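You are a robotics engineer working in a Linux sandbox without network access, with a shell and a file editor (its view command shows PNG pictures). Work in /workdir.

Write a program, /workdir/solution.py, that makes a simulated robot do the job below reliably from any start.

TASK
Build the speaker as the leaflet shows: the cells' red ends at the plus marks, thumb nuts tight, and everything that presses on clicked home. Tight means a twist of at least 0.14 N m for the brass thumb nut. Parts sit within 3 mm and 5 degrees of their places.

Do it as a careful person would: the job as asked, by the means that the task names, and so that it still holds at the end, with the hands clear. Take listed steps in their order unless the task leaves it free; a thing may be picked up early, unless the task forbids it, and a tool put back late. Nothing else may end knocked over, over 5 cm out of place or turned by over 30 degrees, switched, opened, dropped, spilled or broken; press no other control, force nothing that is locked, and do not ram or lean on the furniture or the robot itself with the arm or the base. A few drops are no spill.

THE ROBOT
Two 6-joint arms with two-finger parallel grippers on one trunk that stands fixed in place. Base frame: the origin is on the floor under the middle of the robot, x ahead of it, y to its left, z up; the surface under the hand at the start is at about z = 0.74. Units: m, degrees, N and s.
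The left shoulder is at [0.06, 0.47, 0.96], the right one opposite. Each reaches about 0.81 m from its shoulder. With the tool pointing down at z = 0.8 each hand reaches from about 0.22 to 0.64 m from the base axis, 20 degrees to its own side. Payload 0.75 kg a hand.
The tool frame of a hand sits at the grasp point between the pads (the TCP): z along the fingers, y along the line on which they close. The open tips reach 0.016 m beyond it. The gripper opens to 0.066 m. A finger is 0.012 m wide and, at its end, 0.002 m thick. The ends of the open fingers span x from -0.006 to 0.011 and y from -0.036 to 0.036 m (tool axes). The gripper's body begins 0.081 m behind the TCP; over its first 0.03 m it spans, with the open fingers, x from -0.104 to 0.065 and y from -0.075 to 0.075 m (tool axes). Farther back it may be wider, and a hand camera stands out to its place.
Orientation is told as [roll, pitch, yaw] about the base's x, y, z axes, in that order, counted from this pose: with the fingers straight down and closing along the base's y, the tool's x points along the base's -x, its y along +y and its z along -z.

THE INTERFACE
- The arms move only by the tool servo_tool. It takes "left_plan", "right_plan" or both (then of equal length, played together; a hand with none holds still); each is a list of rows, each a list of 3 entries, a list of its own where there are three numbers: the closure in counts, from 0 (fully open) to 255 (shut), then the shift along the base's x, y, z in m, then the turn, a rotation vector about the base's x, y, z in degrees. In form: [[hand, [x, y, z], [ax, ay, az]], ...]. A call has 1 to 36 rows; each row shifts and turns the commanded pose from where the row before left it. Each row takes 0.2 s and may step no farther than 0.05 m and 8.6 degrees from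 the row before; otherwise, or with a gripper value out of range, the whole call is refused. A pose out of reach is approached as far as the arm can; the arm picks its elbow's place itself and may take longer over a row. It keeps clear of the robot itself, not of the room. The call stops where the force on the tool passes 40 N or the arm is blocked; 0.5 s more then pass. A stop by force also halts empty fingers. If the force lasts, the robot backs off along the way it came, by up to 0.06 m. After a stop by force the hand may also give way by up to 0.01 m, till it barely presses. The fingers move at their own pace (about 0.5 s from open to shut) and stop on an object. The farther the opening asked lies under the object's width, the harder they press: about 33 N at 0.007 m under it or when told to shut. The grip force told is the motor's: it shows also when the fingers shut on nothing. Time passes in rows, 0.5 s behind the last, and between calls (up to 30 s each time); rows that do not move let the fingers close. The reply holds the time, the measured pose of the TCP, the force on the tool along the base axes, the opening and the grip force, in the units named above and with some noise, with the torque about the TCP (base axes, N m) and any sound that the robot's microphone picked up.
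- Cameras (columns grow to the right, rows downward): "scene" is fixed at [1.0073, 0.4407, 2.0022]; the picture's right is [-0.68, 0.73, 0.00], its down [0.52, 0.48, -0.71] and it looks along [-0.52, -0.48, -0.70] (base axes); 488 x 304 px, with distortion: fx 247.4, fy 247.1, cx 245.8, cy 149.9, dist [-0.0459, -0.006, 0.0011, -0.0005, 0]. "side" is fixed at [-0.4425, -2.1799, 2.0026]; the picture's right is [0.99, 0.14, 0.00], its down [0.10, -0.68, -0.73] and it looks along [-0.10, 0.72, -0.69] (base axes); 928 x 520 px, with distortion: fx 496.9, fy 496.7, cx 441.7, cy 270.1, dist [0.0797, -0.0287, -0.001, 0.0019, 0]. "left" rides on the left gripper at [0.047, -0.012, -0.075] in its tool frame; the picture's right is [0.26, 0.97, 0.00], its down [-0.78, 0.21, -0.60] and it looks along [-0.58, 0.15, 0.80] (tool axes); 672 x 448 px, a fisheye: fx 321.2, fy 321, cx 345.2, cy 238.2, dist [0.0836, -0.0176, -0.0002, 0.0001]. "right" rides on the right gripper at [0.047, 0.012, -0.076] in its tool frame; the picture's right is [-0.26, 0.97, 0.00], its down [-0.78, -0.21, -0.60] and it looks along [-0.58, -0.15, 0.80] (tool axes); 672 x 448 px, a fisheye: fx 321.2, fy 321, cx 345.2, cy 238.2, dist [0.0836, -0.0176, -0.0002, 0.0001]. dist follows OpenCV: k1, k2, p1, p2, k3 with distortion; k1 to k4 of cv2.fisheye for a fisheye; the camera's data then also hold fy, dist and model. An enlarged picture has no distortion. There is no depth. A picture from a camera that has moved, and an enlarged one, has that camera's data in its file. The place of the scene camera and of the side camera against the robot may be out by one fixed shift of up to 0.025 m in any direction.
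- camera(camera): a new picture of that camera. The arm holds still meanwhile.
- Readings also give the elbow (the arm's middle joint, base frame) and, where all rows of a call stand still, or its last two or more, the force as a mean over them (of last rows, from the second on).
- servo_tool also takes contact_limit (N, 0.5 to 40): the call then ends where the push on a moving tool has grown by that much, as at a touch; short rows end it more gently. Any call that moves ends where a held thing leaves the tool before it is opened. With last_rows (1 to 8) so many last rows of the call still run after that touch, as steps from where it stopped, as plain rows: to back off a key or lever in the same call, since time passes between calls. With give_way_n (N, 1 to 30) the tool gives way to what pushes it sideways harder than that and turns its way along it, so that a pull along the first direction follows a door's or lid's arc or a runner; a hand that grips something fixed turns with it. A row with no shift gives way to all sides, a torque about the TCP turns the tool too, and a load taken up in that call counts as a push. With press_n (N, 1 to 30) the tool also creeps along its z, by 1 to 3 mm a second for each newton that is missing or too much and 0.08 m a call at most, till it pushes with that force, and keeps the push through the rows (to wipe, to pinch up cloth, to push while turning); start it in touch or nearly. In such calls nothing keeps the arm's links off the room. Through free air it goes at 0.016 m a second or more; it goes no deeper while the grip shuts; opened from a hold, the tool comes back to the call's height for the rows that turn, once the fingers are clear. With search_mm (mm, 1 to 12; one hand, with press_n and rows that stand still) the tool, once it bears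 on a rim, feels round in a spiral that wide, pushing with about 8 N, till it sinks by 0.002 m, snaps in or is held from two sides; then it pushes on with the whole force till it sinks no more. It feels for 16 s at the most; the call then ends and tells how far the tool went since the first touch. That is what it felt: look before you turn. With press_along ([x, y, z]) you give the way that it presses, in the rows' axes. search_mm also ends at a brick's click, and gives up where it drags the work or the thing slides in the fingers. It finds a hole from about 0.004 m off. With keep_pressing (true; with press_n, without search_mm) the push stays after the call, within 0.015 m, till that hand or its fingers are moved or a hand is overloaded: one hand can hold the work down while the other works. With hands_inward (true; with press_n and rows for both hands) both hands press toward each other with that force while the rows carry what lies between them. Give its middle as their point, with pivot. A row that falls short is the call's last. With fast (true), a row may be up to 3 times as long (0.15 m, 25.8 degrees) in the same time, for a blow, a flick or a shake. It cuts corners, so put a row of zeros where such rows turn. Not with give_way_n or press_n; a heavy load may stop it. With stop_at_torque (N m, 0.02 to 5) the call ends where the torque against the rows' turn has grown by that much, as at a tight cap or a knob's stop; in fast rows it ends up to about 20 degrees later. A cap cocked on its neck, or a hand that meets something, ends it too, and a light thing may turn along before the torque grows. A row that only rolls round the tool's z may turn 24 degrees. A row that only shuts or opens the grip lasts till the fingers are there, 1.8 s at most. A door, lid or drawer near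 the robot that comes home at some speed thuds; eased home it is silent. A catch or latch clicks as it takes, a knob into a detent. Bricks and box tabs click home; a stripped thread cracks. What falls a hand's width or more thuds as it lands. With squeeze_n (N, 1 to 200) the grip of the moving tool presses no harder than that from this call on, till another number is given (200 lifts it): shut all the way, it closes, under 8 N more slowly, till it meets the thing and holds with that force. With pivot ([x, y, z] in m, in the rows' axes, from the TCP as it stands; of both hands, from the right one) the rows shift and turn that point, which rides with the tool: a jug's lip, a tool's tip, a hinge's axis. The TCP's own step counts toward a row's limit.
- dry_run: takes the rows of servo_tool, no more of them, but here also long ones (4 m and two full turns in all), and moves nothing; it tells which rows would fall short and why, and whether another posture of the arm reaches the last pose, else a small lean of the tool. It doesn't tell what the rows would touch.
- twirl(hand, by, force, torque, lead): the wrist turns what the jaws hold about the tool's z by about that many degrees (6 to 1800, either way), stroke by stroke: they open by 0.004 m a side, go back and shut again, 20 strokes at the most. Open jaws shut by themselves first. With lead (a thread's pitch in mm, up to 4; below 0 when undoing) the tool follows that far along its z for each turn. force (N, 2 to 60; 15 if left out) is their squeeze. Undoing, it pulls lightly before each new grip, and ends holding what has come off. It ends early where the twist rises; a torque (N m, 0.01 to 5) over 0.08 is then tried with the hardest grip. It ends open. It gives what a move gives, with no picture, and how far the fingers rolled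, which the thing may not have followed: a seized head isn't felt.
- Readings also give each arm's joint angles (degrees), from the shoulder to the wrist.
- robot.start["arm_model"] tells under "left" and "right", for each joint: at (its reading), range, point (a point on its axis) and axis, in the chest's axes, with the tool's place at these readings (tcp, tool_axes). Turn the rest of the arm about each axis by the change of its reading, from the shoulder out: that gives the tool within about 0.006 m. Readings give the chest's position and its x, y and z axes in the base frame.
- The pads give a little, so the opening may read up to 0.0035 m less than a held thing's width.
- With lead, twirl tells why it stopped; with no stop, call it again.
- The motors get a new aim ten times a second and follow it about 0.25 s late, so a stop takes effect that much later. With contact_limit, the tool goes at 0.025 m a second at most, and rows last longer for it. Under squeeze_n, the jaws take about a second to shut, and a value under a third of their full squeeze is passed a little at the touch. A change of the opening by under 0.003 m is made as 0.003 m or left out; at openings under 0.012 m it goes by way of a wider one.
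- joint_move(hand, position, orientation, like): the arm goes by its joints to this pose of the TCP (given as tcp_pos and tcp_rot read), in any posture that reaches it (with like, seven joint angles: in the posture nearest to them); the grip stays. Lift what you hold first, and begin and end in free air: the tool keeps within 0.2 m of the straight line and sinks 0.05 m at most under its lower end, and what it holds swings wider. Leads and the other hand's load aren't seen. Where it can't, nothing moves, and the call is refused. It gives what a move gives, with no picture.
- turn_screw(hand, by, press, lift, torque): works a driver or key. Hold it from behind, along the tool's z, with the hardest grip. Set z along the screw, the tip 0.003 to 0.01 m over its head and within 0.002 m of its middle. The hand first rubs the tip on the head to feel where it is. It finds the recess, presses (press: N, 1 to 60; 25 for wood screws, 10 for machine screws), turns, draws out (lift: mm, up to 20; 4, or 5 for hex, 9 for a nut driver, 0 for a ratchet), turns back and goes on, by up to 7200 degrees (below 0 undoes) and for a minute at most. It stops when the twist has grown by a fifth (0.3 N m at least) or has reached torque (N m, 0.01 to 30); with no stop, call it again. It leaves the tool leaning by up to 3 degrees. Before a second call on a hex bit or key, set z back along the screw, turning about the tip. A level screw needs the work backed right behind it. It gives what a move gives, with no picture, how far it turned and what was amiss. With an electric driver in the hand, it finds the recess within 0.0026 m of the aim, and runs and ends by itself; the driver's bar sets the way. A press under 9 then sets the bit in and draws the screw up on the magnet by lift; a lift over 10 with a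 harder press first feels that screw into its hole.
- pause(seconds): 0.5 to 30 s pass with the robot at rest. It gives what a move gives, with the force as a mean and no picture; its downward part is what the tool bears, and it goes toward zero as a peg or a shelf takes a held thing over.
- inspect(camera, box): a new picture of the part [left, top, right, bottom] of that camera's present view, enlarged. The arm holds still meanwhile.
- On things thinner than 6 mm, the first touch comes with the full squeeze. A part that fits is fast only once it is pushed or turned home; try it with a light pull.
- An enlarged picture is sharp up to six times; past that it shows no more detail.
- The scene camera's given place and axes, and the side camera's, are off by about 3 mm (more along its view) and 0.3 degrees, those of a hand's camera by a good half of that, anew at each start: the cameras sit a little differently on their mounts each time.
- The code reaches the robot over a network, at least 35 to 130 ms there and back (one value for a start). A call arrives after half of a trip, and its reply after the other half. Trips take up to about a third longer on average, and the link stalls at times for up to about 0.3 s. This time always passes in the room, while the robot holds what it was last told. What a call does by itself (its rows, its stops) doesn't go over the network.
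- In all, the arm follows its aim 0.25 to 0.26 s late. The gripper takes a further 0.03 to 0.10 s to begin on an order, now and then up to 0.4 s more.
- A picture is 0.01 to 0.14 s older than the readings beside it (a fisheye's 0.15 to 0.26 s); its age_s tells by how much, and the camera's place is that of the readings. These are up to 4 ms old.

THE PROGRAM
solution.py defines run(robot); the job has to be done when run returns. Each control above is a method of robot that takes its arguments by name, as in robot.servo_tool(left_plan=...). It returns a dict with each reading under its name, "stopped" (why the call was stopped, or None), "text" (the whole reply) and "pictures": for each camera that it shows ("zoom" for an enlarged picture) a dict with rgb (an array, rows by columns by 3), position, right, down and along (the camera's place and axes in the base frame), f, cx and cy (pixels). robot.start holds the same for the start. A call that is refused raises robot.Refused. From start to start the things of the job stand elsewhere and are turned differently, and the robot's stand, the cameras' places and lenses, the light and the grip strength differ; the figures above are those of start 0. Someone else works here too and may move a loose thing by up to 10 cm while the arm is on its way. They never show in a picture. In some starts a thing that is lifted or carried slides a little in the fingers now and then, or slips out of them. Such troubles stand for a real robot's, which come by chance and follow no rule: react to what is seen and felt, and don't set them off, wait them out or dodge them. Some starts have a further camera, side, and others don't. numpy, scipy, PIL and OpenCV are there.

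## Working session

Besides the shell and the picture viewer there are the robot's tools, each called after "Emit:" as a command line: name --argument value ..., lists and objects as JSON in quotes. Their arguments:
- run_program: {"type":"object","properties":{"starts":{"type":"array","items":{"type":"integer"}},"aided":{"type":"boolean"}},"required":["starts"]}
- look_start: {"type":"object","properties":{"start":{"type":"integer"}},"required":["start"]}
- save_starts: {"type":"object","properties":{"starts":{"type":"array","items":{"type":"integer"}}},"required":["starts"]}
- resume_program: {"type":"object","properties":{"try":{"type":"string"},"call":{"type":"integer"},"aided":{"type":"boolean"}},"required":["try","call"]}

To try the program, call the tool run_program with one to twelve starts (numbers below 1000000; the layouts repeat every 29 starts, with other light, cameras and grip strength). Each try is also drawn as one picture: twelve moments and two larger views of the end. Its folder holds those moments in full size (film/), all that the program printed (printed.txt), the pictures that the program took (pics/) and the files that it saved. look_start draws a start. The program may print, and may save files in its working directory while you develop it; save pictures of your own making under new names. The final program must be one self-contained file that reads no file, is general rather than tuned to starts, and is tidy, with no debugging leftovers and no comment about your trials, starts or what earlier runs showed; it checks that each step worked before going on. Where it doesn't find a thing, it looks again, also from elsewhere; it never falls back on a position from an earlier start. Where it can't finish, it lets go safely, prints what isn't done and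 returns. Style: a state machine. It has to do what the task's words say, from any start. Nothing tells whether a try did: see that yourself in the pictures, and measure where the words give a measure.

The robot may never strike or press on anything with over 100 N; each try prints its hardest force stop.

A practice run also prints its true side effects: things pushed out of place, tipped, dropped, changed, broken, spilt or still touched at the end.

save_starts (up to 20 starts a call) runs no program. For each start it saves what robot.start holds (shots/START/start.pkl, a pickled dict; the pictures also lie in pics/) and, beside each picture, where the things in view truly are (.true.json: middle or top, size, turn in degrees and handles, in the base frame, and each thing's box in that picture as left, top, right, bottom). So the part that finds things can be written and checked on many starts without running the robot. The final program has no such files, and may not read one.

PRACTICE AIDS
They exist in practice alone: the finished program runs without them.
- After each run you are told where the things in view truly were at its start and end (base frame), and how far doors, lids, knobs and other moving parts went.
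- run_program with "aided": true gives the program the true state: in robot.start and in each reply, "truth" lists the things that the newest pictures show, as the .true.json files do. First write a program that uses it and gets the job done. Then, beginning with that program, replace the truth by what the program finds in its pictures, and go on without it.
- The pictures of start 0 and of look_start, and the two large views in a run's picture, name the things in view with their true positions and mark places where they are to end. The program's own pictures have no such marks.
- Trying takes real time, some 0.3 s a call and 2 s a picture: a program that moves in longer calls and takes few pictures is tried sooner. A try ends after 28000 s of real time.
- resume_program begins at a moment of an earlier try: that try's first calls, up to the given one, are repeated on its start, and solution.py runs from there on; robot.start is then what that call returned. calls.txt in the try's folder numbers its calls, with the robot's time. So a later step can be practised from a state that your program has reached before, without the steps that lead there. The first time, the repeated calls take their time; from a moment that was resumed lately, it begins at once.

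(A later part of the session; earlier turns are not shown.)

```bash
cd /workdir; cat src/g_bench.py
```

```text
# ---------------------------------------------------------------- the bench

PANEL_REGION, GRILLE_REGION, SHELL_REGION = (0.555, 0.275), (0.485, -0.345), (0.49, -0.02)
SURVEY_ANGLES = ((0.25, 45, 0), (0.22, -45, 12))
CLOSE_ANGLES = ((0.28, 0, 0), (0.15, 35, 0), (0.15, -35, 0))
FOUND, SURE = 0.55, 0.68
RISES_IN_SHELL = {CELL: 6 * MM, BOARD: 16 * MM, PANEL: 34 * MM}
TILTED_STARTS = np.vstack([leeway(10, 0, 0, 9) * sign * np.eye(6)[k] for k in (0, 1, 5) for sign in (1, -1)])


class Item:
    """A loose part where it was last seen, the step that it is kept for, if any, and the tool poses tried on it."""

    def __init__(self, part, pose, score):
        self.part, self.pose, self.score = part, pose, score
        self.step, self.tried = None, []

    @property
    def posture(self):
        return int(self.pose[2, 2] < 0.7) + int(self.pose[2, 2] < -0.7) if self.part.topples else STANDING

    @property
    def shape(self):
        return self.part.postures[self.posture][0]

    @property
    def middle(self):
        return carry(self.pose, self.shape.middle)

    @property
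    def floor(self):
        """The point under its middle on which it rests."""
        rest = self.shape.resting(np.arcsin(self.pose[2, 2])) if self.posture == LYING else self.part.postures[self.posture][1]
        return np.r_[self.middle[:2], self.pose[2, 3] - rest[2, 3]]

    @property
    def merit(self):
        """Its score, weighed against those of other postures: an underside has more edges that can fail to show."""
        return self.score + (0.0, -0.05, np.clip(2 * (self.score - 0.7), -0.05, 0.14))[self.posture]

    def settled(self):
        """Itself, sunk onto its side if it was left nearly so."""
        if self.posture == LYING:
            place = frame(about_z(np.arctan2(-self.pose[1, 2], -self.pose[0, 2])), (*self.pose[:2, 3], self.floor[2]))
            self.pose = place @ self.part.postures[LYING][1]
        return self

    def spread(self, across):
        """How far it may lie from where it is believed to be."""
        if self.part is BOARD:
            return leeway(7, 5, across, 5)
        return leeway(*((2, 7) if self.posture == LYING else (1.2, 4)), across, 3)


def rocked(view, shape, seen, others):
    """Refits a flat part that may lean on something, tilting it this way and that as long as the fit gains."""
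    for _ in range(4):
        if not 0.2 < seen.score < 0.8:
            break
        starts = [nudge(seen.pose, step) for step in TILTED_STARTS]
        best = max((view.fit(shape, start, covariance(shape, start, leeway(7, 5, 4, 8)), 8 * MM, others) for start in starts),
                   key=lambda sighting: sighting.score)
        if best.score < seen.score + 0.02:
            break
        seen = best
    return seen


def spot_parts(view, part, floor, extent, others, posture):
    """All parts of a kind that rest in this posture round about a point of a level floor."""
    shape, place = part.postures[posture][0], shift(*floor) @ part.postures[posture][1]
    lying, flat, found = posture == LYING, part in (BOARD, PANEL), []
    turns = np.arange(0, 1 if part.round and not lying else 360, 4 if part is PANEL else 7 + 5 * lying) * DEG
    pitch = np.clip(shape.size.max() / 12, 1.5 * MM, 4 * MM)
    taller = [thing for thing in others if floor[2] < TRAY_Z + 5 * MM or thing[0].round_about == 2]
    for start in view.seek(shape, place, extent, turns, pitch, 7 if part is NUT or lying else 4, taller):
        prior = covariance(shape, start, leeway(7, 5, 4, 8) if flat else Item(part, start, 0.0).spread(4))
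        seen = view.fit(shape, start, prior, 2 * pitch, others)
        if flat and not found:
            seen = rocked(view, shape, seen, others)
        if seen.score > FOUND and seen.shown > 0.45 and view.shows(carry(seen.pose, shape.middle)[None], others)[0]:
            found.append(Item(part, seen.pose, seen.score))
    return found


def other_posture(view, item, others, doubtful):
    """The item in another posture, if the view shows it clearly better so. An upturned part is easily taken for a
    standing one; other postures are only tried where the sighting is doubtful and poor."""
    part = item.part
    postures = (STANDING, LYING, UPTURNED) if doubtful and item.score < 0.8 else (UPTURNED,)
    rivals = [rival for posture in postures for rival in spot_parts(view, part, item.floor, 0.8 * part.shape.size[:2], others, posture)
              if np.linalg.norm((rival.middle - item.middle)[:2]) < 0.9 * part.width and (doubtful or rival.score > 0.78)]
    best = max(rivals, key=lambda rival: rival.merit, default=item)
    return best if best.merit > item.merit + 0.05 and best.pose[:3, 2] @ item.pose[:3, 2] < 0.9 else None


class Bench:
    """What is known of the table: the shell, what is built into it, the trays and the loose parts."""

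    def __init__(self):
        self.steps = leaflet()
        self.shell = None
        self.stock, self.gone, self.trays = [], [], {}
        self.table_edge = None

    @property
    def closed(self):
        return any(step.done for step in self.steps if step.part is PANEL)

    def built(self):
        return [(SHELL, self.shell)] + [(step.part.shape, self.shell @ step.seat) for step in self.steps if step.done]

    def loose(self, but=None):
        return [(item.part.shape, item.pose) for item in self.stock if item is not but]

    def in_the_way(self, but=None):
        return self.loose(but) + self.built() + [(TRAY, tray) for tray in self.trays.values()]

    def lacking(self, part):
        """How many parts of a kind are still needed and not yet clearly seen."""
        return (sum(step.part is part and not step.done for step in self.steps)
                - sum(item.part is part and item.score > SURE for item in self.stock))

    def fit_for(self, step):
        return [item for item in self.stock if item.part is step.part and item.step in (None, step)]

    def assign_cells(self):
        """Each cell has its own holder: the one that it points along as it lies in the tray."""
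        def way(item):
            return item.pose[:3, 0] @ self.trays["left"][:3, 1]

        cells = sorted((item for item in self.stock if item.part is CELL), key=way)
        if not any(item.step for item in cells):
            for item, step in zip(cells, self.steps[int(len(cells) == 1 and way(cells[0]) > 0):]):
                item.step = step

    def wanted(self, side):
        return list(dict.fromkeys(step.part for step in self.steps if not step.done and step.part.home == side))

    def obstacles(self):
        """Points round all that stands on the table but the shell."""
        return np.vstack([footprint(TRAY, tray, 30) for tray in self.trays.values()]
                         + [footprint(shape, pose) for shape, pose in self.loose()])

    def enter(self, item):
        """Adds a loose part, unless a better sighting claims its place or enough of its kind are known."""
        def clash(other):
            if item.part is other.part:
                return np.linalg.norm((item.middle - other.middle)[:2]) < 0.8 * item.shape.size[:2].min()
            big, small = sorted((item, other), key=lambda entry: -entry.shape.size[0])
            place = frame(None, big.middle) if big.posture == LYING else big.pose
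            return flat_distance(big.shape, place[None], small.middle[None, None])[0] < (-0.005 if big.part is BOARD else 0)

        rivals = [other for other in self.stock if clash(other)]
        if all(other.score * other.shape.size[0] ** 0.2 < item.score * item.shape.size[0] ** 0.2 for other in rivals):
            item.step, item.tried = next(((other.step, other.tried) for other in rivals if other.part is item.part), (None, []))
            self.stock = [other for other in self.stock if other not in rivals] + [item]
        kind = sorted((other for other in self.stock if other.part is item.part), key=lambda other: -other.score)
        needed = sum(step.part is item.part and not step.done for step in self.steps)
        self.stock = [other for other in self.stock if other not in kind[needed:]]

    def strike(self, item):
        """Forgets a part that was not where it seemed to be, and trusts that place less from now on."""
        self.stock = [other for other in self.stock if other is not item]
        self.gone.append(item)

    def take_in(self, view, centre, extent, parts, posture=STANDING, on_speaker=False):
        """Enters the parts of these kinds that show in a patch of the view: beside the speaker, or in and on it."""
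        for part in parts:
            rise = ((PANEL_TOP - 4) * MM if self.closed else RISES_IN_SHELL[part]) if on_speaker else 0.0
            for item in spot_parts(view, part, (*centre[:2], TRAY_Z - 2 * MM * (posture != STANDING) + rise), extent, self.built(), posture):
                doubts = sum(other.part is part and np.linalg.norm(other.middle - item.middle) < 0.015 for other in self.gone)
                doubts += np.linalg.norm(item.middle - self.trays[part.home][:3, 3]) > 0.31 and not on_speaker
                item.score *= 0.8 ** (doubts + 0.4 * (posture != STANDING))
                on_table = self.table_edge is None or item.middle[0] > self.table_edge + 4 * MM
                if item.score > 0.5 and on_table and self.over_speaker(item.middle) == on_speaker and not self.built_in(item):
                    self.enter(item)

    def over_speaker(self, point, margin=0.0):
        return flat_distance(SHELL, self.shell[None], point[None, None])[0] < margin

    def built_in(self, item):
        """Whether what seems to be a loose part is one that has been fitted already."""
        return any(flat_distance(shape, pose[None], item.middle[None, None])[0] < 0.4 * item.shape.size.min()
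                   for shape, pose in self.built() if shape is item.part.shape or shape.round_about == 2)

    def patches(self):
        """The middles of the patches of table where loose parts may lie, and the arm that sees each best."""
        left, right = self.trays["left"], self.trays["right"]
        middle = (left[:3, 3] + right[:3, 3]) / 2
        near = [("left", carry(left, (-0.06, 0, 0))), ("left", middle + (-0.08, 0.03, 0)), ("left", middle + (0.08, 0.03, 0)),
                ("right", carry(right, (-0.07, 0, 0))), ("right", carry(right, (0.07, 0, 0))),
                ("right", middle + (-0.08, -0.1, 0)), ("right", middle + (0.08, -0.1, 0))]
        far = [(side, carry(self.trays[side], (x, y * sign, 0))) for side, sign in (("left", 1), ("right", -1))
               for x, y in ((0.1, 0), (-0.1, 0.17), (0.08, 0.17), (-0.17, 0), (0.22, 0))]
        return near, far

    def sight_speaker(self, view, across, near=None):
        """Fits the shell, or the panel once that is on; gives the sighting as one of the shell."""
        seat = shift(z=PANEL_SEAT * MM * self.closed)
        shape = PANEL.shape if self.closed else SHELL
        others = [thing for thing in self.built()[1:] if thing[0] is not shape]
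        pivot = None if near is None else frame(None, near)
        seen = pinpoint(view, shape, self.shell @ seat, leeway(0.6, 0.4 + across / 5, across, 3), others, pivot)
        seen.pose = seen.pose @ inverse(seat)
        return seen

    def faces_right_way(self, view, pose):
        """The shell looks alike when turned round but for two pins: above 0 if they are where this pose has them."""
        spread = leeway(0.1, 0.1, 0.3, 0.3)
        scores = [view.fit(PINS, guess, spread, 0.5 * MM).agreement for guess in (pose, pose @ frame(about_z(np.pi)))]
        return scores[0] - scores[1]

    def find_table_edge(self, view):
        """The table's near edge: the first line across the view, nearer than the trays, where its colour ends."""
        limit = min(footprint(TRAY, tray)[:, 0].min() for tray in self.trays.values()) - 0.012
        middle = (self.trays["left"][1, 3] + self.trays["right"][1, 3]) / 2
        xs = limit - np.arange(0, 0.12, 0.001)
        grid = np.stack(np.meshgrid(xs, middle + np.arange(-0.1, 0.2, 0.004), [TABLE_Z], indexing="ij"), -1)[:, :, 0]
        seen = view.shows(grid.reshape(-1, 3), self.built()).reshape(grid.shape[:2])
        colours = view.sample(view.image, view.project(grid))
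        both = seen[5:] & seen[:-5]
        changed = np.linalg.norm(colours[5:] - colours[:-5], axis=2) > 0.12 * np.linalg.norm(colours[:-5], axis=2)
        lines = np.flatnonzero((changed & both).sum(1) > np.maximum(0.75 * both.sum(1), 15))
        self.table_edge = xs[lines[0] + 5] if len(lines) else limit

    def best_place(self, left, right):
        """Where on the free table the shell is easiest to work on."""
        middle = (self.trays["left"][1, 3] + self.trays["right"][1, 3]) / 2
        grid = np.meshgrid(max(self.table_edge, 0.22) + np.arange(0.058, 0.16, 0.006), middle + np.arange(-0.08, 0.081, 0.006),
                           np.arange(-120, -59, 5) * DEG)
        poses = flat_poses(*np.array(grid).reshape(3, -1))
        room = flat_distance(SHELL, poses, self.obstacles())
        cost = shell_trouble(poses, left, right, self.table_edge) + 10 * np.maximum(0.008 - room, 0)
        return poses[np.argmin(cost + 0.01 * np.abs(poses[:, 0, 0]))]

    def free_floor(self, part, ys, yaws):
        """Free places on the table and in the trays, and how much room there is round each."""
        spots = flat_poses(*np.array(np.meshgrid(self.table_edge + np.arange(0.04, 0.4, 0.02), ys, yaws)).reshape(3, -1))
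        room = flat_distance(part.shape, spots, np.vstack([self.obstacles(), footprint(SHELL, self.shell, 27)]))
        inside = [(np.abs(carry(inverse(pose), spots[:, :3, 3])[:, :2]) < shape.size[:2] / 2).all(1)
                  for shape, pose in [(SHELL, self.shell)] + [(TRAY, tray) for tray in self.trays.values()]]
        spots[inside[1] | inside[2], 2, 3] = TRAY_Z
        free = (room > 0.018) & ~inside[0] & (spots[:, 0, 3] > self.table_edge + part.shape.size[0] / 2 + 0.02)
        return spots[free], room[free]

    def resting_spots(self, part):
        """Free places, on the panel or the table, where a part can be stood to be taken anew."""
        spots = []
        if self.closed and part.shape.size[0] < 0.025:
            spots = [self.shell @ shift(x * MM, y * MM, PANEL_TOP * MM) for x in (-85, -42, 0, 42, 85) for y in (-41, 41)]
            taken = np.vstack([footprint(shape, pose) for shape, pose in self.built()[5:] + self.loose()] + [np.zeros(3)])
            spots = [spot for spot in spots if flat_distance(part.shape, spot[None], taken)[0] > 3 * MM]
        floor = self.free_floor(part, np.arange(-0.16, 0.161, 0.04), np.arange(0, 1 if part.round else 360, 90) * DEG)[0]
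        spots += sorted(floor, key=lambda spot: spot[0, 3] + abs(spot[1, 3]))[:8 if part.round else 24]
        if part.round:
            spots += self.roomy_spots(part)
        return [spot @ shift(z=-part.shape.corners[:, 2].min()) for spot in spots]

    def roomy_spots(self, part):
        """A few of the freest places in and near the part's tray."""
        home, chosen = self.trays[part.home][:3, 3] - (0.06, 0, 0), []
        spots, room = self.free_floor(part, home[1] + np.arange(-0.1, 0.101, 0.025), [0.0])
        for spot in spots[np.argsort(0.15 * np.linalg.norm(spots[:, :3, 3] - home, axis=1) - np.minimum(room, 0.05))]:
            if all(np.linalg.norm((spot - other)[:2, 3]) > 0.055 for other in chosen):
                chosen.append(spot)
        return chosen[:4]

    def lying_spots(self, item):
        """Places where a toppled part can be laid down, pointing any way. The hand cannot lean far enough to lay
        an upturned one quite flat."""
        part = item.part
        rest = part.shape.resting(-15 * DEG) if item.posture == UPTURNED else part.postures[LYING][1]
        return [spot @ frame(about_z(yaw * DEG)) @ shift(part.waist) @ rest for spot in self.roomy_spots(part) for yaw in range(0, 360, 30)]
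```

```bash
cd /workdir; cat src/a_geom.py src/c_arm.py; cat dev/vw.py dev/sub.py
```

```text
"""Builds the loudspeaker kit with two arms, guided by the hand cameras."""
import copy

import cv2
import numpy as np
from scipy.optimize import least_squares
from scipy.spatial import ConvexHull
from scipy.spatial.transform import Rotation

MM = 0.001
DEG = np.pi / 180
UP = np.array([0.0, 0.0, 1.0])
TOOL_DOWN = np.diag([-1.0, 1.0, -1.0])


class Trouble(Exception):
    """A step did not work out."""


# ---------------------------------------------------------------- poses

def unit(v):
    v = np.asarray(v, float)
    return v / np.maximum(np.linalg.norm(v, axis=-1, keepdims=True), 1e-12)


def turn(vector):
    return cv2.Rodrigues(np.asarray(vector, float).reshape(3, 1))[0]


def turn_of(matrix):
    return Rotation.from_matrix(matrix[:3, :3]).as_rotvec()


def about_z(angle):
    return turn(UP * angle)


def frame(rotation=None, origin=(0, 0, 0)):
    pose = np.eye(4)
    if rotation is not None:
        pose[:3, :3] = rotation
    pose[:3, 3] = origin
    return pose


def shift(x=0.0, y=0.0, z=0.0):
    return frame(None, (x, y, z))


def inverse(pose):
    return frame(pose[:3, :3].T, -pose[:3, :3].T @ pose[:3, 3])


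def carry(pose, points):
    return np.asarray(points, float) @ pose[:3, :3].T + pose[:3, 3]


def nudge(pose, step):
    """Turns (first three) a pose about its origin and shifts it (last three), in the outer axes."""
    return frame(turn(step[:3]) @ pose[:3, :3], pose[:3, 3] + step[3:])


def gap(pose, other):
    """The step that nudges other onto pose."""
    return np.r_[turn_of(pose[:3, :3] @ other[:3, :3].T), pose[:3, 3] - other[:3, 3]]


def yaw_of(pose):
    return np.arctan2(pose[1, 0] - pose[0, 1], pose[0, 0] + pose[1, 1])


def levelled(pose):
    return frame(about_z(yaw_of(pose)), pose[:3, 3])


def wrap(angle):
    return (angle + np.pi) % (2 * np.pi) - np.pi


def skew(v):
    return np.array([[0, -v[2], v[1]], [v[2], 0, -v[0]], [-v[1], v[0], 0]])


# ---------------------------------------------------------------- arms

OPEN_WIDTH = 0.066
TRAVEL_Z = TABLE_Z + 0.135
PLAY = np.array([0.15, 0.66, 0.25, 0.15, 0.14, 0.06]) * DEG
STIFFNESS = np.array([65.0, 245, 290, 40, 75, 10])
TOUCH_FORCE = 8.0
SHORT_WAY = 0.1
TURNING_JOINTS = [0, 1, 3, 4, 5, 6]
BENDING_JOINTS = [1, 2, 4]
SOUNDS = ("snap", "click", "thud", "crack")


def tool_pose(point, heading, lean=0.0):
    """Fingers down, closing across the heading, and leaning so that they point along it."""
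    return frame(about_z(heading) @ turn((0, -lean, 0)) @ TOOL_DOWN, point)


def heading_of(poses):
    return np.arctan2(-poses[..., 1, 0] - poses[..., 0, 1], poses[..., 1, 1] - poses[..., 0, 0])


def camera_pose(picture):
    axes = np.array([picture["right"], picture["down"], picture["along"]], float).T
    return frame(Rotation.from_matrix(axes).as_matrix(), picture["position"])


class Arm:
    """One arm. Poses are true ones: the joint readings plus the errors that its camera has shown them to have."""

    def __init__(self, robot, side):
        self.robot, self.side = robot, side
        model, chest = robot.start["arm_model"][side], np.round(robot.start["chest position"], 3)
        self.model_angles = np.array(model["at"])[TURNING_JOINTS] * DEG
        self.axes = unit(np.array(model["axis"])[TURNING_JOINTS])
        self.pivots = np.array(model["point"])[TURNING_JOINTS] + chest
        self.model_tool = frame(Rotation.from_matrix(np.array(model["tool_axes"]).T).as_matrix(), model["tcp"] + chest)
        self.shoulder, elbow, wrist = self.pivots[BENDING_JOINTS]
        self.upper_arm, self.forearm = np.linalg.norm(elbow - self.shoulder), np.linalg.norm(wrist - elbow)
        self.hand_length = np.linalg.norm(self.model_tool[:3, 3] - wrist)
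        self.errors = np.zeros(9)
        self.slack, self.excess = np.zeros(6), np.zeros(6)
        self.closure = 0
        self.heard = set()
        self.partner = self.load = self.grip = None
        self.roll_axis = -UP
        self.take(robot.start)

    def forward(self, angles):
        """The tool's pose at these joint angles, and how it turns and shifts with each."""
        link, axes, pivots = np.eye(4), [], []
        for axis, pivot, angle in zip(self.axes, self.pivots, angles - self.model_angles):
            axes.append(link[:3, :3] @ axis)
            pivots.append(carry(link, pivot))
            rotation = turn(axis * angle)
            link = link @ frame(rotation, pivot - rotation @ pivot)
        pose, axes = link @ self.model_tool, np.array(axes)
        return pose, np.vstack([axes.T, np.cross(axes, pose[:3, 3] - np.array(pivots)).T])

    def solve(self, pose, angles=None):
        """Joint angles for a pose, elbow up."""
        if angles is None:
            bearing = self.bearing(self.wrist_of(pose))
            senses = np.sign(self.axes[:, 2])
            angles = np.array([senses[0] * bearing, 0.4, 1.4, 0.0, 1.3, senses[5] * wrap(heading_of(pose) - bearing)])
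        for _ in range(40):
            reached, jacobian = self.forward(angles)
            step = np.linalg.solve(jacobian.T @ jacobian + 1e-6 * np.eye(6), jacobian.T @ gap(pose, reached))
            angles = angles + step * min(1.0, 0.3 / max(np.abs(step).max(), 1e-9))
            angles[2] = max(angles[2], 4 * DEG)
            if np.abs(step).max() < 1e-6:
                break
        return angles

    def amiss(self, angles, errors=None):
        """True minus read joint angles: an offset each, and a droop that grows with the tool's leverage."""
        errors = self.errors if errors is None else errors
        droop = np.zeros(6)
        droop[BENDING_JOINTS] = -errors[6:] * self.forward(angles)[1][5, BENDING_JOINTS]
        return errors[:6] + droop

    def wrist_of(self, poses):
        return poses[..., :3, 3] - self.hand_length * poses[..., :3, 2]

    def bearing(self, points):
        return np.arctan2(points[..., 1] - self.shoulder[1], points[..., 0] - self.shoulder[0])

    def spare_reach(self, poses):
        return self.upper_arm + self.forearm - np.linalg.norm(self.wrist_of(poses) - self.shoulder, axis=-1)

    def strain(self, poses):
        """0 for easy poses, 1 and more for those that are too far, too near, or too straight or twisted at the wrist."""
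        wrist = self.wrist_of(poses)
        out = wrist - self.shoulder
        distance, bearing = np.linalg.norm(out, axis=-1), self.bearing(wrist)
        cosine = (self.forearm ** 2 + distance ** 2 - self.upper_arm ** 2) / (2 * self.forearm * distance)
        slope = np.arcsin(out[..., 2] / distance) - np.arccos(np.clip(cosine, -1, 1))
        forearm = np.stack([np.cos(slope) * np.cos(bearing), np.cos(slope) * np.sin(bearing), np.sin(slope)], -1)
        bend = np.arccos(np.clip((forearm * poses[..., :3, 2]).sum(-1), -1, 1)) / DEG
        twist = np.abs(wrap(heading_of(poses) - bearing)) / DEG
        aside = np.stack([-np.sin(bearing), np.cos(bearing), 0 * bearing], -1)
        roll = np.abs(np.arctan2(*((way * poses[..., :3, 2]).sum(-1) for way in (aside, np.cross(aside, forearm))))) / DEG
        terms = [(0.035 - self.spare_reach(poses)) / 0.027, (32 - bend) / 14, (bend - 100) / 18, (twist - 100) / 50, (roll - 70) / 35,
                 (0.25 - np.hypot(out[..., 0], out[..., 1])) / 0.07, (0.24 - np.hypot(wrist[..., 0], wrist[..., 1])) / 0.07]
        return np.maximum(np.max(terms, axis=0), 0)

    def take(self, reply):
        self.reply = reply
        rotation = Rotation.from_euler("xyz", reply[self.side + "_tcp_rot"], degrees=True).as_matrix()
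        read = frame(rotation @ TOOL_DOWN, reply[self.side + "_tcp_pos"])
        angles = np.array(reply[self.side + "_joint angles"])[TURNING_JOINTS] * DEG
        pose, jacobian = self.forward(angles)
        weight = np.array([1, 1, 1, 400, 400, 400.0])
        self.joints = angles + np.linalg.solve(jacobian.T @ (jacobian * weight[:, None]) + np.eye(6),
                                               jacobian.T @ (weight * gap(read, pose)))
        self.opening = reply[self.side + "_opening"]
        self.lift = reply[self.side + "_force"][2]
        self.torque = -pose[:3, 2] @ reply[self.side + "_torque"]
        self.heard |= {sound for sound in SOUNDS if sound in reply["text"].lower()}

    @property
    def pose(self):
        return self.forward(self.joints + self.amiss(self.joints))[0]

    def send(self, steps, rests, **options):
        """Plays these steps (turn, shift) and some still rows; tells whether nothing stopped them."""
        rows = [[self.closure, step[3:].tolist(), (step[:3] / DEG).tolist()] for step in [*steps, *np.zeros((rests, 6))]]
        for first in range(0, len(rows), 36):
            self.take(self.robot.servo_tool(**{self.side + "_plan": rows[first:first + 36]}, **options))
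            self.partner.take(self.reply)
            if self.reply["stopped"]:
                self.roll_axis = self.forward(self.joints)[0][:3, 2]
                return False
        for step in steps:
            self.roll_axis = turn(step[:3]) @ self.roll_axis
        return True

    def wrist_way(self, start, end):
        return self.wrist_of(self.forward(end)[0]) - self.wrist_of(self.forward(start)[0])

    def between(self, start, end, share):
        """The pose part way from one set of joint angles to another. On a long way the wrist goes straight;
        on a short one the joints turn evenly, so that none turns back."""
        angles, way = start + share * (end - start), self.wrist_way(start, end)
        return shift(*(share * way - self.wrist_way(start, angles)) * (np.linalg.norm(way) > SHORT_WAY)) @ self.forward(angles)[0]

    def steps_between(self, start, end, pace):
        length = np.linalg.norm((self.forward(end)[0] - self.forward(start)[0])[:3, 3])
        fewest = int(max(length / pace, np.abs(end - start)[3:].max() / (12 * DEG))) + 1
        for count in range(fewest, 4 * fewest + 30):
            poses = [self.between(start, end, share) for share in np.linspace(0, 1, count + 1)]
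            steps = np.array([gap(b, a) for a, b in zip(poses, poses[1:])])
            if np.linalg.norm(steps[:, :3], axis=1).max() < 8 * DEG and np.linalg.norm(steps[:, 3:], axis=1).max() < 0.045:
                return steps
        raise Trouble("no smooth way to a pose")

    def move(self, *goals, pace=0.035, rests=1, **options):
        """Moves through poses. Each joint is sent past its place by the play that its friction leaves."""
        before = self.joints
        places = [before] + [angles - self.amiss(angles - self.amiss(angles)) for angles in map(self.solve, goals)]
        length = np.linalg.norm(self.wrist_way(*places[-2:]))
        if length > SHORT_WAY:
            places.insert(-1, self.solve(self.between(*places[-2:], 1 - 0.7 * SHORT_WAY / length), places[-1]))
        start = aim = before + self.slack
        steps = []
        for place, wanted in zip(places, places[1:]):
            way = np.clip((wanted - place) / (0.08 * DEG), -1, 1)
            steps += list(self.steps_between(aim, wanted + way * PLAY, pace))
            aim = wanted + way * PLAY
        free = self.send(steps, rests, **options)
        moved = (np.abs(self.joints - before) > 0.1 * DEG) & (np.abs(aim - start) > 0.1 * DEG)
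        self.slack = np.clip(aim - self.joints, -PLAY, PLAY) if free else np.zeros(6)
        self.slack += 0.6 * moved * free * (np.sign(way) * PLAY - self.slack)
        self.excess = (aim - self.joints - self.slack) * free
        return free

    def miss(self, goal):
        """How far the tool is from a pose, in m and in radians."""
        step = gap(goal, self.pose)
        return np.linalg.norm(step[3:]), np.linalg.norm(step[:3])

    def within_reach(self, pose):
        out = self.wrist_of(pose) - self.shoulder
        return shift(*-unit(out * (1, 1, 0)) * 1.1 * max(0.0, 0.012 - self.spare_reach(pose))) @ pose

    def travel(self, goal, rests=3):
        """Goes up, over and down to a pose."""
        here = self.pose
        way = []
        if np.linalg.norm((goal - here)[:2, 3]) > 0.03 or self.miss(goal)[1] > 12 * DEG:
            way = [self.within_reach(shift(z=TRAVEL_Z - pose[2, 3]) @ pose) for pose in (here, goal) if pose[2, 3] < TRAVEL_Z - 0.005]
        if goal[2, 3] < TRAVEL_Z - 0.005 and way:
            self.require(self.move(*way, rests=0), way[-1], 0.03)
            way = []
        self.require(self.move(*way, goal, rests=rests), goal, 0.03)
        if self.miss(goal)[0] > 0.012:
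            self.require(self.move(goal, rests=rests), goal, 0.012)

    def require(self, free, goal, tolerance):
        if not free:
            raise Trouble(f"the {self.side} arm was stopped: {self.reply['stopped']}")
        if self.miss(goal)[0] > tolerance:
            raise Trouble(f"the {self.side} arm falls short of a pose")

    def glide(self, goal, stride=0.004):
        """Goes straight down to a pose in short strides, each making good the error of the last, unless something
        holds it up. It tells how much of the way is left."""
        load, idle = np.zeros(6), 0
        for _ in range(int(abs(self.pose[2, 3] - goal[2, 3]) / stride) + 8):
            left = self.pose[2, 3] - goal[2, 3]
            if left < 0.5 * MM:
                break
            if not self.move(shift(z=left - stride if left > 1.3 * stride else 0.0) @ goal):
                return left
            idle = idle + 1 if left - (self.pose[2, 3] - goal[2, 3]) < 0.7 * MM else 0
            load = load * (idle > 0) + self.excess
            if self.lift > TOUCH_FORCE or idle == 3:
                self.slack += load
                break
        return self.pose[2, 3] - goal[2, 3]

    def settle(self, goal, tolerance, tries=5):
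        """Corrects the tool's place sideways till it is within the tolerance."""
        for _ in range(tries):
            step = gap(goal, self.pose)
            if np.hypot(*step[3:5]) < tolerance and np.linalg.norm(step[:3]) < 1.0 * DEG:
                return True
            level = min(self.pose[2, 3] - 0.3 * MM, goal[2, 3] + 1 * MM)
            self.require(self.move(shift(z=max(level - goal[2, 3], -2 * MM)) @ goal), goal, np.inf)
        return False

    def set_opening(self, width):
        self.closure = int(np.clip(round(255 * (1 - width / OPEN_WIDTH)), 0, 255))
        self.send([], 3)

    def bear_down(self, force, step=np.zeros(6), rests=2):
        """Sends the soft joints so far past their places that the tool pushes straight down with this force,
        as it makes a step (turn, shift). A force of 0 takes all load off."""
        jacobian = self.forward(self.joints)[1]
        lead = -force * jacobian[5] / STIFFNESS
        aim = self.joints + lead + np.clip(2 * lead, -PLAY, PLAY) + np.linalg.solve(jacobian, step)
        free = self.send(self.steps_between(self.joints + self.slack, aim, 0.006), rests)
        self.slack = (aim - self.joints) * free
        return free

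    def find_roll_axis(self):
        """Commands a whole pose anew, so that the axis of the commanded tool is known exactly."""
        pose = self.forward(self.joints + self.slack)[0]
        angles = Rotation.from_matrix(pose[:3, :3] @ TOOL_DOWN).as_euler("xyz", degrees=True)
        self.take(self.robot.joint_move(hand=self.side, position=pose[:3, 3].tolist(), orientation=angles.tolist(),
                                        like=list(self.reply[self.side + "_joint angles"])))
        self.roll_axis, self.slack = pose[:3, 2], np.zeros(6)

    @property
    def twist(self):
        """How far the last joint has turned the hand, counter-clockwise from above."""
        return np.sign(self.axes[5, 2]) * self.joints[5]

    def roll(self, angle, stride=23 * DEG, rests=0, **options):
        """Turns the last joint alone, clockwise from above; tells whether nothing stopped it."""
        count = int(abs(angle) / stride) + 1
        return self.send([np.r_[self.roll_axis * angle / count, 0, 0, 0]] * count, rests, **options)
# vw.py RUN "idx list" size cols [nofit]
import sys,pickle,glob; sys.path.insert(0,'/workdir'); sys.path.insert(0,'/workdir/dev')
import numpy as np,cv2
from plot import grid
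src=''.join(open(f).read() for f in sorted(glob.glob('/workdir/src/*.py')))+open('/workdir/dev/harness.py').read()
exec(compile(src,'sol','exec'))
def load(run): return pickle.load(open(glob.glob(f'/workdir/runs/{run}/views.pkl')[0],'rb'))
def view(r):
    v=View(dict(f=r['f'],cx=r['c'][0],cy=r['c'][1],rgb=cv2.imdecode(r['jpg'],1)[:,:,::-1]),r['camera'],[(fingers_shape(r['opening']),r['tool'])]); return v
def snap(run,pat): return _unflat(pickle.load(open(sorted(glob.glob(f'/workdir/runs/{run}/snap_{pat}.pkl'))[-1],'rb')),None)
def overlay(v,im,shape,pose,others=()):
    e,_=v.edges_of(shape,pose,others)
    if len(e):
        fin=max(2,.45*MM/v.pixel_size(carry(pose,shape.middle))); off,st,_=v.probe(pose,e,1.5*fin)
        for u,o,k in zip(v.project(carry(pose,e[:,:3])),off,st): cv2.circle(im,tuple(np.round(u*16).astype(int)),22,(0,255,0) if k>.3 and abs(o)<.7*fin else (0,0,255),-1,cv2.LINE_AA,4)
def base(v): return np.ascontiguousarray((255*(v.rgb[:,:,::-1]/255)**.75).astype(np.uint8))
def picture(r,size,fits=True,label=''):
    v=view(r); im=base(v)
    for f in r['fits'] if fits else ():
        if f['shape']: overlay(v,im,_NAMED[f['shape']],f['pose'],[(_NAMED[n],p) for n,p in f['others']])
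    k=size/max(im.shape[:2]); im=cv2.resize(im,None,fx=k,fy=k,interpolation=cv2.INTER_AREA if k<1 else cv2.INTER_CUBIC); cv2.putText(im,f"{label}{r['n']} {r['state']}",(3,14),0,.5,(0,255,255)); return im
if __name__=='__main__':
    ims=[]
    for run in sys.argv[1].split(','):
        V=load(run); ims+=[picture(V[i],int(sys.argv[3]),len(sys.argv)<6,run.split('start')[-1]+':') for i in eval(sys.argv[2]) if i<len(V)]
    grid(ims,int(sys.argv[4]))
__all__=[k for k in globals() if not k.startswith('__')]
def sub(f,a,b):
    f='/workdir/src/'+f if '/' not in f else f
    s=open(f).read(); assert s.count(a)>=1,(f,a[:60]); open(f,'w').write(s.replace(a,b,1))
def block(f,start,end,new):
    f='/workdir/src/'+f if '/' not in f else f
    s=open(f).read(); i=s.index(start); j=s.index(end,i+1) if end else len(s); open(f,'w').write(s[:i]+new+s[j:])
```

```bash
cd /workdir; cat /tmp/u1.py; echo ------; cat /tmp/u3.py; echo ------; cat /tmp/u5.py; echo -----; cat /tmp/t13.py; echo ----; cat dev/harness.py dev/_stop.py dev/guard.py
```

```text
import sys,re,time; sys.path.insert(0,'/workdir/dev')
from vw import *
print=_print0
ims=[]
for run in ('035_start34','034_start34','035_start59'):
    V=load(run)
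    for r in V:
        if r['state']!='place': continue
        f=[f for f in r['fits'] if f['shape']=='SHELL' and any(n=='PANEL.shape' for n,_ in f['others'])]
        if not f: continue
        f=f[0]; v=view(r); others=[(_NAMED[n],p) for n,p in f['others']]
        g=f['guess']; near=carry(g,(-0.1104,0,0.046))
        prior=covariance(SHELL,g,leeway(0.6,1.2,4,3),frame(None,near))
        out=[]
        for dx in (-8,-4,0,4,8):
            for dy in (-4,0,4):
                s=v.fit(SHELL,g,prior,3*MM,others,g@shift(dx*MM,dy*MM)); out.append((round(s.score,2),tuple(np.round((inverse(g)@s.pose)[:3,3]/MM,1))))
        print(run,r['n'],'%.2f'%f['score'],np.round((inverse(g)@f['pose'])[:3,3]/MM,1),[(a,np.array(b).tolist()) for a,b in sorted(out)[::-1][:3]])
        if run=='035_start34' and len(ims)<3: ims.append(picture(r,520))
grid(ims,3)
------
import sys,re,time,pickle; sys.path.insert(0,'/workdir/dev')
from vw import *
print=_print0
def measure(v,shape,pose,others):
    edges,shown=v.edges_of(shape,pose,others)
    if len(edges)<8: return None
    fin=max(2.0,0.45*MM/v.pixel_size(carry(pose,shape.middle)))
    off,st,_=v.probe(pose,edges,1.5*fin)
    pts=carry(pose,edges[:,:3]); px=v.project(pts); al=unit(v.project(pts+1e-4*edges[:,3:]@pose[:3,:3].T)-px); ac=al[:,::-1]*(1,-1)
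    px=px+off[:,None]*ac; steps=np.array([-6,-4,-3,-1,1,3,4,6.]); prof=0
    for a in (-3,-1,1,3):
        g=(px[:,None]+steps[:,None]*ac[:,None]+a*al[:,None]).astype(np.float32); prof=prof+cv2.remap(v.image,g[...,0],g[...,1],cv2.INTER_LINEAR,borderMode=cv2.BORDER_REPLICATE)/4
    d=lambda i,j: np.linalg.norm(prof[:,i]-prof[:,j],axis=1)
    return dict(al=al,rel=px-v.project(carry(pose,shape.middle)),ok=st*(np.abs(off)<0.7*fin),g1=d(3,4),g3=d(2,5),g4=d(1,6),g6=d(0,7),faint=v.faintest,f=v.focal)
out=[]
for run in sys.argv[2:]:
    for r in load(run):
        fs=[f for f in r['fits'] if f['shape'] and f['shape'].split('.')[0] in ('KNOB','WHITE_CAP','GREEN_CAP','NUT','TWEETER','ORANGE_CAP','CELL','DRIVER')]
        if not fs or r['state'] not in ('pick','search','take_stock'): continue
        v=view(r)
        for f in fs:
            sh=_NAMED[f['shape']]; m=measure(v,sh,f['pose'],[(_NAMED[n],p) for n,p in f['others']])
            if m: out.append(dict(run=run,n=r['n'],state=r['state'],shape=f['shape'],score=f['score'],pose=f['pose'],mid=carry(f['pose'],sh.middle),pin=f['guess'] is not None,truth=r['truth'],**m))
pickle.dump(out,open(sys.argv[1],'wb')); print(len(out))
------
exec(open('/tmp/u4.py').read().split('for name,fn')[0])
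def crisp(r): return np.mean(r['ok']*np.clip((r['g1']/(r['g6']+1e-6)-.19)/.1,0,1))/max(np.mean(r['ok']),1e-6)
def cross(r):
    w=r['ok']*np.clip((r['g1']/(r['g6']+1e-6)-.19)/.1,0,1); a=r['al']
    from scipy.linalg import eigh
    return eigh((a*w[:,None]).T@a,a.T@a+1e-6*np.eye(2),eigvals_only=True)[0]/max(np.mean(r['ok']),1e-6)
for name,fn in (('old',lambda r:1),('crisp/.85',lambda r:min(1,crisp(r)/.85)),('cross/.75',lambda r:min(1,cross(r)/.75)),('cross/.65',lambda r:min(1,cross(r)/.65))):
    print(name)
    for k in ('KNOB','WHITE_CAP','GREEN_CAP','NUT','TWEETER','DRIVER'):
        s=''
        def lab2(r):
            l=label(r)
            if k=='WHITE_CAP' and l is None and r['state']=='take_stock' and r['score']>0.75 and r['shape'].endswith('.shape') and r['mid'][1]<-0.2: return True
            return l
        for lab,ly in ((True,0),(True,1),(False,0),(False,1)):
            a=np.array([r['score']*fn(r) for r in R if r['shape'].split('.')[0]==k and lab2(r)==lab and r['score']>0.55 and ('side' in r['shape'])==ly])
            if len(a): s+=' %s%s n%d %s'%('FT'[lab],'sl'[ly],len(a),np.percentile(a,[0,10,50] if lab else [50,90,100]))
        print('  ',k[:5],s)
-----
import sys,glob,time; sys.path.insert(0,'/workdir/dev')
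from vw import *
print=_print0
PARTS={id(s):p for p in (NUT,DRIVER,TWEETER,KNOB,GREEN_CAP,WHITE_CAP,ORANGE_CAP) for s,_ in p.postures}
n=0
for run in sys.argv[1:]:
    V=load(run); prev=None
    for r in V:
        first=r['state']=='pick' and prev!='pick'; prev=r['state']
        if r['state']!='pick' or not r['fits']: continue
        f=r['fits'][0]; sh=_NAMED[f['shape']]
        if id(sh) not in PARTS: continue
        part=PARTS[id(sh)]; v=view(r); item=Item(part,f['pose'],f['score']); n+=1
        seen=pinpoint(v,item.shape,f['guess'],item.spread(5 if first else 2)); item=Item(part,seen.pose,seen.score)
        x=other_posture(v,item,[],first)
        tr=[t.get('tilt') for t in r['truth'] if np.linalg.norm(np.array(t['centre'])-item.middle)<.025]
        if x: print(run,r['n'],first,part.name,item.posture,'%.2f -> %d %.2f'%(seen.score,x.posture,x.score),'truth tilt',tr)
print(n)
----


# ================= development harness (not part of the final program)
import pickle as _pk, io as _io, os as _os, time as _tm, traceback as _tb, base64 as _b64, zlib as _zl
np.set_printoptions(precision=2, suppress=True, linewidth=200)
_NAMED = {k: v for k, v in list(globals().items()) if isinstance(v, (Part, Shape))}
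_NAMED.update({k + '.shape': v.shape for k, v in list(_NAMED.items()) if isinstance(v, Part)})
_NAMED.update({k + n: v.postures[i][0] for k, v in list(_NAMED.items()) if isinstance(v, Part) and v.topples for i, n in ((1, '.side_shape'), (2, '.sole_shape'))})
_IDS = {id(v): k for k, v in _NAMED.items()}
class _H: calls = 0; robot = None; job = None; log = None; views = []; truth = {}; stop = None; pics = 0; t0 = _tm.time(); time = 0
class _P(_pk.Pickler):
    def persistent_id(self, o):
        if o is _H.robot and o is not None: return 'robot'
        return _IDS.get(id(o))
    def reducer_override(self, o):
        if isinstance(o, type) and o.__name__ in ('Job', 'Arm', 'Eye', 'Bench', 'Item', 'Step', 'Sighting', 'Shape'): return (_pk.loads, (_pk.dumps(None),)) if 0 else NotImplemented
        return NotImplemented
def _flat(o, memo):
    if o is _H.robot and o is not None: return ('@', 'robot')
    if id(o) in _IDS: return ('@', _IDS[id(o)])
    if type(o).__name__ in ('Job', 'Arm', 'Eye', 'Bench', 'Item', 'Step', 'Sighting'):
        if id(o) not in memo:
            memo[id(o)] = None
            memo[id(o)] = (type(o).__name__, {k: _flat({a: b for a, b in v.items() if a not in ('pictures', 'truth')} if k == 'reply' else v, memo) for k, v in o.__dict__.items()})
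        return ('#', id(o))
    if isinstance(o, dict): return ('d', [(_flat(k, memo), _flat(v, memo)) for k, v in o.items()])
    if isinstance(o, (list, tuple, set)): return (type(o).__name__[0], [_flat(v, memo) for v in o])
    return ('v', o)
def _unflat(data, robot):
    root, memo = data
    objs = {k: globals()[n].__new__(globals()[n]) for k, (n, _) in memo.items()}
    def u(x):
        t, v = x
        if t == '@': return robot if v == 'robot' else _NAMED[v]
        if t == '#': return objs[v]
        if t == 'd': return {u(a): u(b) for a, b in v}
        if t in 'lts': return {'l': list, 't': tuple, 's': set}[t](u(a) for a in v)
        return v
    for k, (_, d) in memo.items(): objs[k].__dict__.update({a: u(b) for a, b in d.items()})
    for o in objs.values():
        for n, a, d in (('Item', 'step', None), ('Item', 'tried', []), ('Step', 'pushes', 0), ('Job', 'spots', [o.spot] if type(o).__name__ == 'Job' and getattr(o, 'spot', None) is not None else [])):
            if type(o).__name__ == n and a not in o.__dict__: setattr(o, a, d)
    return u(root)
def say(*a):
    if _H.log: print(*a, file=_H.log, flush=True)
def _pp(P): return '(%.1f %.1f %.1f | %.1f %.1f %.1f)' % (*(P[:3, 3] / MM), P[0, 2] / DEG, P[1, 2] / DEG, yaw_of(P) / DEG)
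class _Robot:
    def __init__(self, r): self._r = r; self.start = r.start; self.Refused = r.Refused
    def __getattr__(self, name):
        f = getattr(self._r, name)
        def call(**kw):
            try: r = f(**kw)
            finally: _H.calls += 1
            _H.time = r.get('time', _H.time)
            if 'truth' in r: _H.truth = r['truth']
            if name in ('inspect', 'camera'): _H.pics += 1; return r
            side = kw.get('hand') or ('left' if 'left_plan' in kw else 'right')
            rows = kw.get(side + '_plan') or []
            extra = ' / '.join(l for l in r['text'].split('\n') if not l.startswith(('time', 'left_', 'right_', 'chest', 'truth', 'stops so far')) and 'joints allow' not in l)[:600]
            say('  %d t%.0f %s %s n%d d%s %s-> p%s F%s T%s o%.1f g%.0f %s' % (_H.calls, _H.time, name[:5], side[0], len(rows), np.round(np.sum([x[1] for x in rows], 0) / MM, 1) if rows else '',
                {k: v for k, v in kw.items() if 'plan' not in k and k != 'hand'} or '', np.round(np.array(r[side + '_tcp_pos']) / MM, 1), np.array(r[side + '_force']), np.array(r[side + '_torque']), r[side + '_opening'] / MM, r[side + '_grasp_force'], extra))
            return r
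        return call
_move0 = Arm.move
def _move(self, *goals, **k):
    r = _move0(self, *goals, **k)
    if _H.job and _H.job.state in ('insert', 'pick', 'push', 'screw', 'set_down'): say('      e', np.round(gap(self.pose, goals[-1])[3:] / MM, 1), 'q', np.round(self.joints / DEG, 2), 'sl', np.round(self.slack / DEG, 2))
    return r
Arm.move = _move
_look0 = Eye.look
def _look(self, points):
    v = _look0(self, points); v.rec = dict(n=len(_H.views), call=_H.calls, state=_H.job.state, side=self.arm.side, camera=v.camera, f=v.focal, c=v.centre, opening=self.arm.opening, tool=self.arm.pose, joints=self.arm.joints.copy(), fits=[], truth=_H.truth,
        jpg=cv2.imencode('.jpg', v.rgb[:, :, ::-1], [cv2.IMWRITE_JPEG_QUALITY, 95, cv2.IMWRITE_JPEG_SAMPLING_FACTOR, cv2.IMWRITE_JPEG_SAMPLING_FACTOR_444])[1])
    _H.views.append(v.rec); say(' view', v.rec['n'], self.arm.side, 'call', _H.calls, _pp(self.arm.pose)); return v
Eye.look = _look
def _rec(view, shape, seen, guess=None, tag='', others=()):
    if not hasattr(view, 'rec'): return
    names = lambda things: [(_IDS[id(s)], p) for s, p in things if id(s) in _IDS]
    view.rec['fits'].append(dict(shape=_IDS.get(id(shape)), pose=seen.pose.copy(), score=seen.score, guess=guess, others=names([*view.covers, *others])))
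    say('   %s %s s%.2f' % (tag, shape.name, seen.score), *(['a%.2f sh%.2f t%.2f' % (seen.agreement, seen.shown, seen.tone)] if isinstance(seen, Sighting) else []), _pp(seen.pose), '' if guess is None else 'd' + str(gap(seen.pose, guess) / np.repeat([DEG, MM], 3)))
_pin0, _dis0, _spot0 = pinpoint, discover, spot_parts
def pinpoint(view, shape, guess, spread, others=(), *a, **k):
    s = _pin0(view, shape, guess, spread, others, *a, **k); _rec(view, shape, s, guess, 'pin', others); return s
def discover(view, shape, *a, **k):
    f = _dis0(view, shape, *a, **k)
    for s in f[:2]: _rec(view, shape, s, None, 'dis')
    return f
def spot_parts(view, part, *a, **k):
    f = _spot0(view, part, *a, **k)
    for s in f: _rec(view, s.shape, s, None, 'spot' + ('', ' lying', ' upturned')[s.posture])
    return f
_cal0 = Eye.calibrate
def _cal(self):
    r = _cal0(self); say('   cal', self.arm.side, self.arm.errors / DEG, self.mount_turn / DEG, 'mount', (self.mount - self.given_mount)[:3, 3] / MM, [_pp(p) for p in r.values()][-2:]); return r
Eye.calibrate = _cal
_adv0 = Job.advance
def _adv(self):
    st = self.state; k = self.bench.steps.index(self.step) if self.step else -1
    memo = {}; _pk.dump((_flat(self, memo), memo), open('snap_%04d_%s.pkl' % (_H.calls, st), 'wb'))
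    say('STATE', st, 'call', _H.calls, 'step', k, self.step and self.step.part.name, self.arm.side, 't%.0f real%.0f' % (_H.time, _tm.time() - _H.t0))
    if _H.stop and _H.stop(self): self.state = 'finish'; return
    _adv0(self)
    if st in ('take_stock', 'search', 'survey'):
        say(' shell', _pp(self.bench.shell) if self.bench.shell is not None else None, 'edge', self.bench.table_edge, 'trays', [_pp(p) for p in self.bench.trays.values()])
        for i in self.bench.stock: say('  stock', i.part.name, '%.2f' % i.score, _pp(i.pose))
    if st == 'choose' and self.state == 'pick': say(' plan', self.arm.side, 'lean %.0f' % (np.arccos(min(1, -self.arm.grip[2, 2])) / DEG), 'spot', _pp(self.spots[0]) if self.spots else None)
Job.advance = _adv
_print0 = print
def print(*a, **k):
    if 'file' not in k: say('!!', *a)
    _print0(*a, **k)
RESUME = None
def run(robot):
    _H.log = open('log.txt', 'w'); _H.robot = robot = _Robot(robot)
    try:
        if RESUME:
            _H.calls = RESUME[0]; _H.job = job = _unflat(_pk.loads(_zl.decompress(_b64.b64decode(RESUME[1]))), robot)
            if 'patch_job' in globals(): patch_job(job)
        else: _H.job = job = Job(robot)
        job.run()
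    except Exception: print(_tb.format_exc()[-900:])
    finally: _pk.dump(_H.views, open('views.pkl', 'wb')); print('calls', _H.calls, 'pics', _H.pics, 'sim %.0f real %.0f' % (_H.time, _tm.time() - _H.t0))

_H.stop=lambda j: j.troubles>14 or _tm.time()-_H.t0>2750
MOST_TRIES=11
_choose0=Job.choose
def _choose(self):
    for s in self.bench.steps:
        if not s.done and s.tries>=MOST_TRIES and self.bench.closed:
            s.done=True
            print('SKIPPED', s.part.name)
            continue
        if not s.done: break
    return _choose0(self)
Job.choose=_choose
def _goon(name):
    f=getattr(Job,name)
    def g(self):
        r=f(self)
        return 'choose' if r=='finish' and not self.arm.load else r
    setattr(Job,name,g)
for _n in ('push','screw','recover'): _goon(_n)


import faulthandler as _fh, sys as _sys
_run_inner = run
def run(robot):
    _fh.dump_traceback_later(LIMIT_S, exit=True, file=_sys.__stderr__)
    try: _run_inner(robot)
    finally: _fh.cancel_dump_traceback_later()
```

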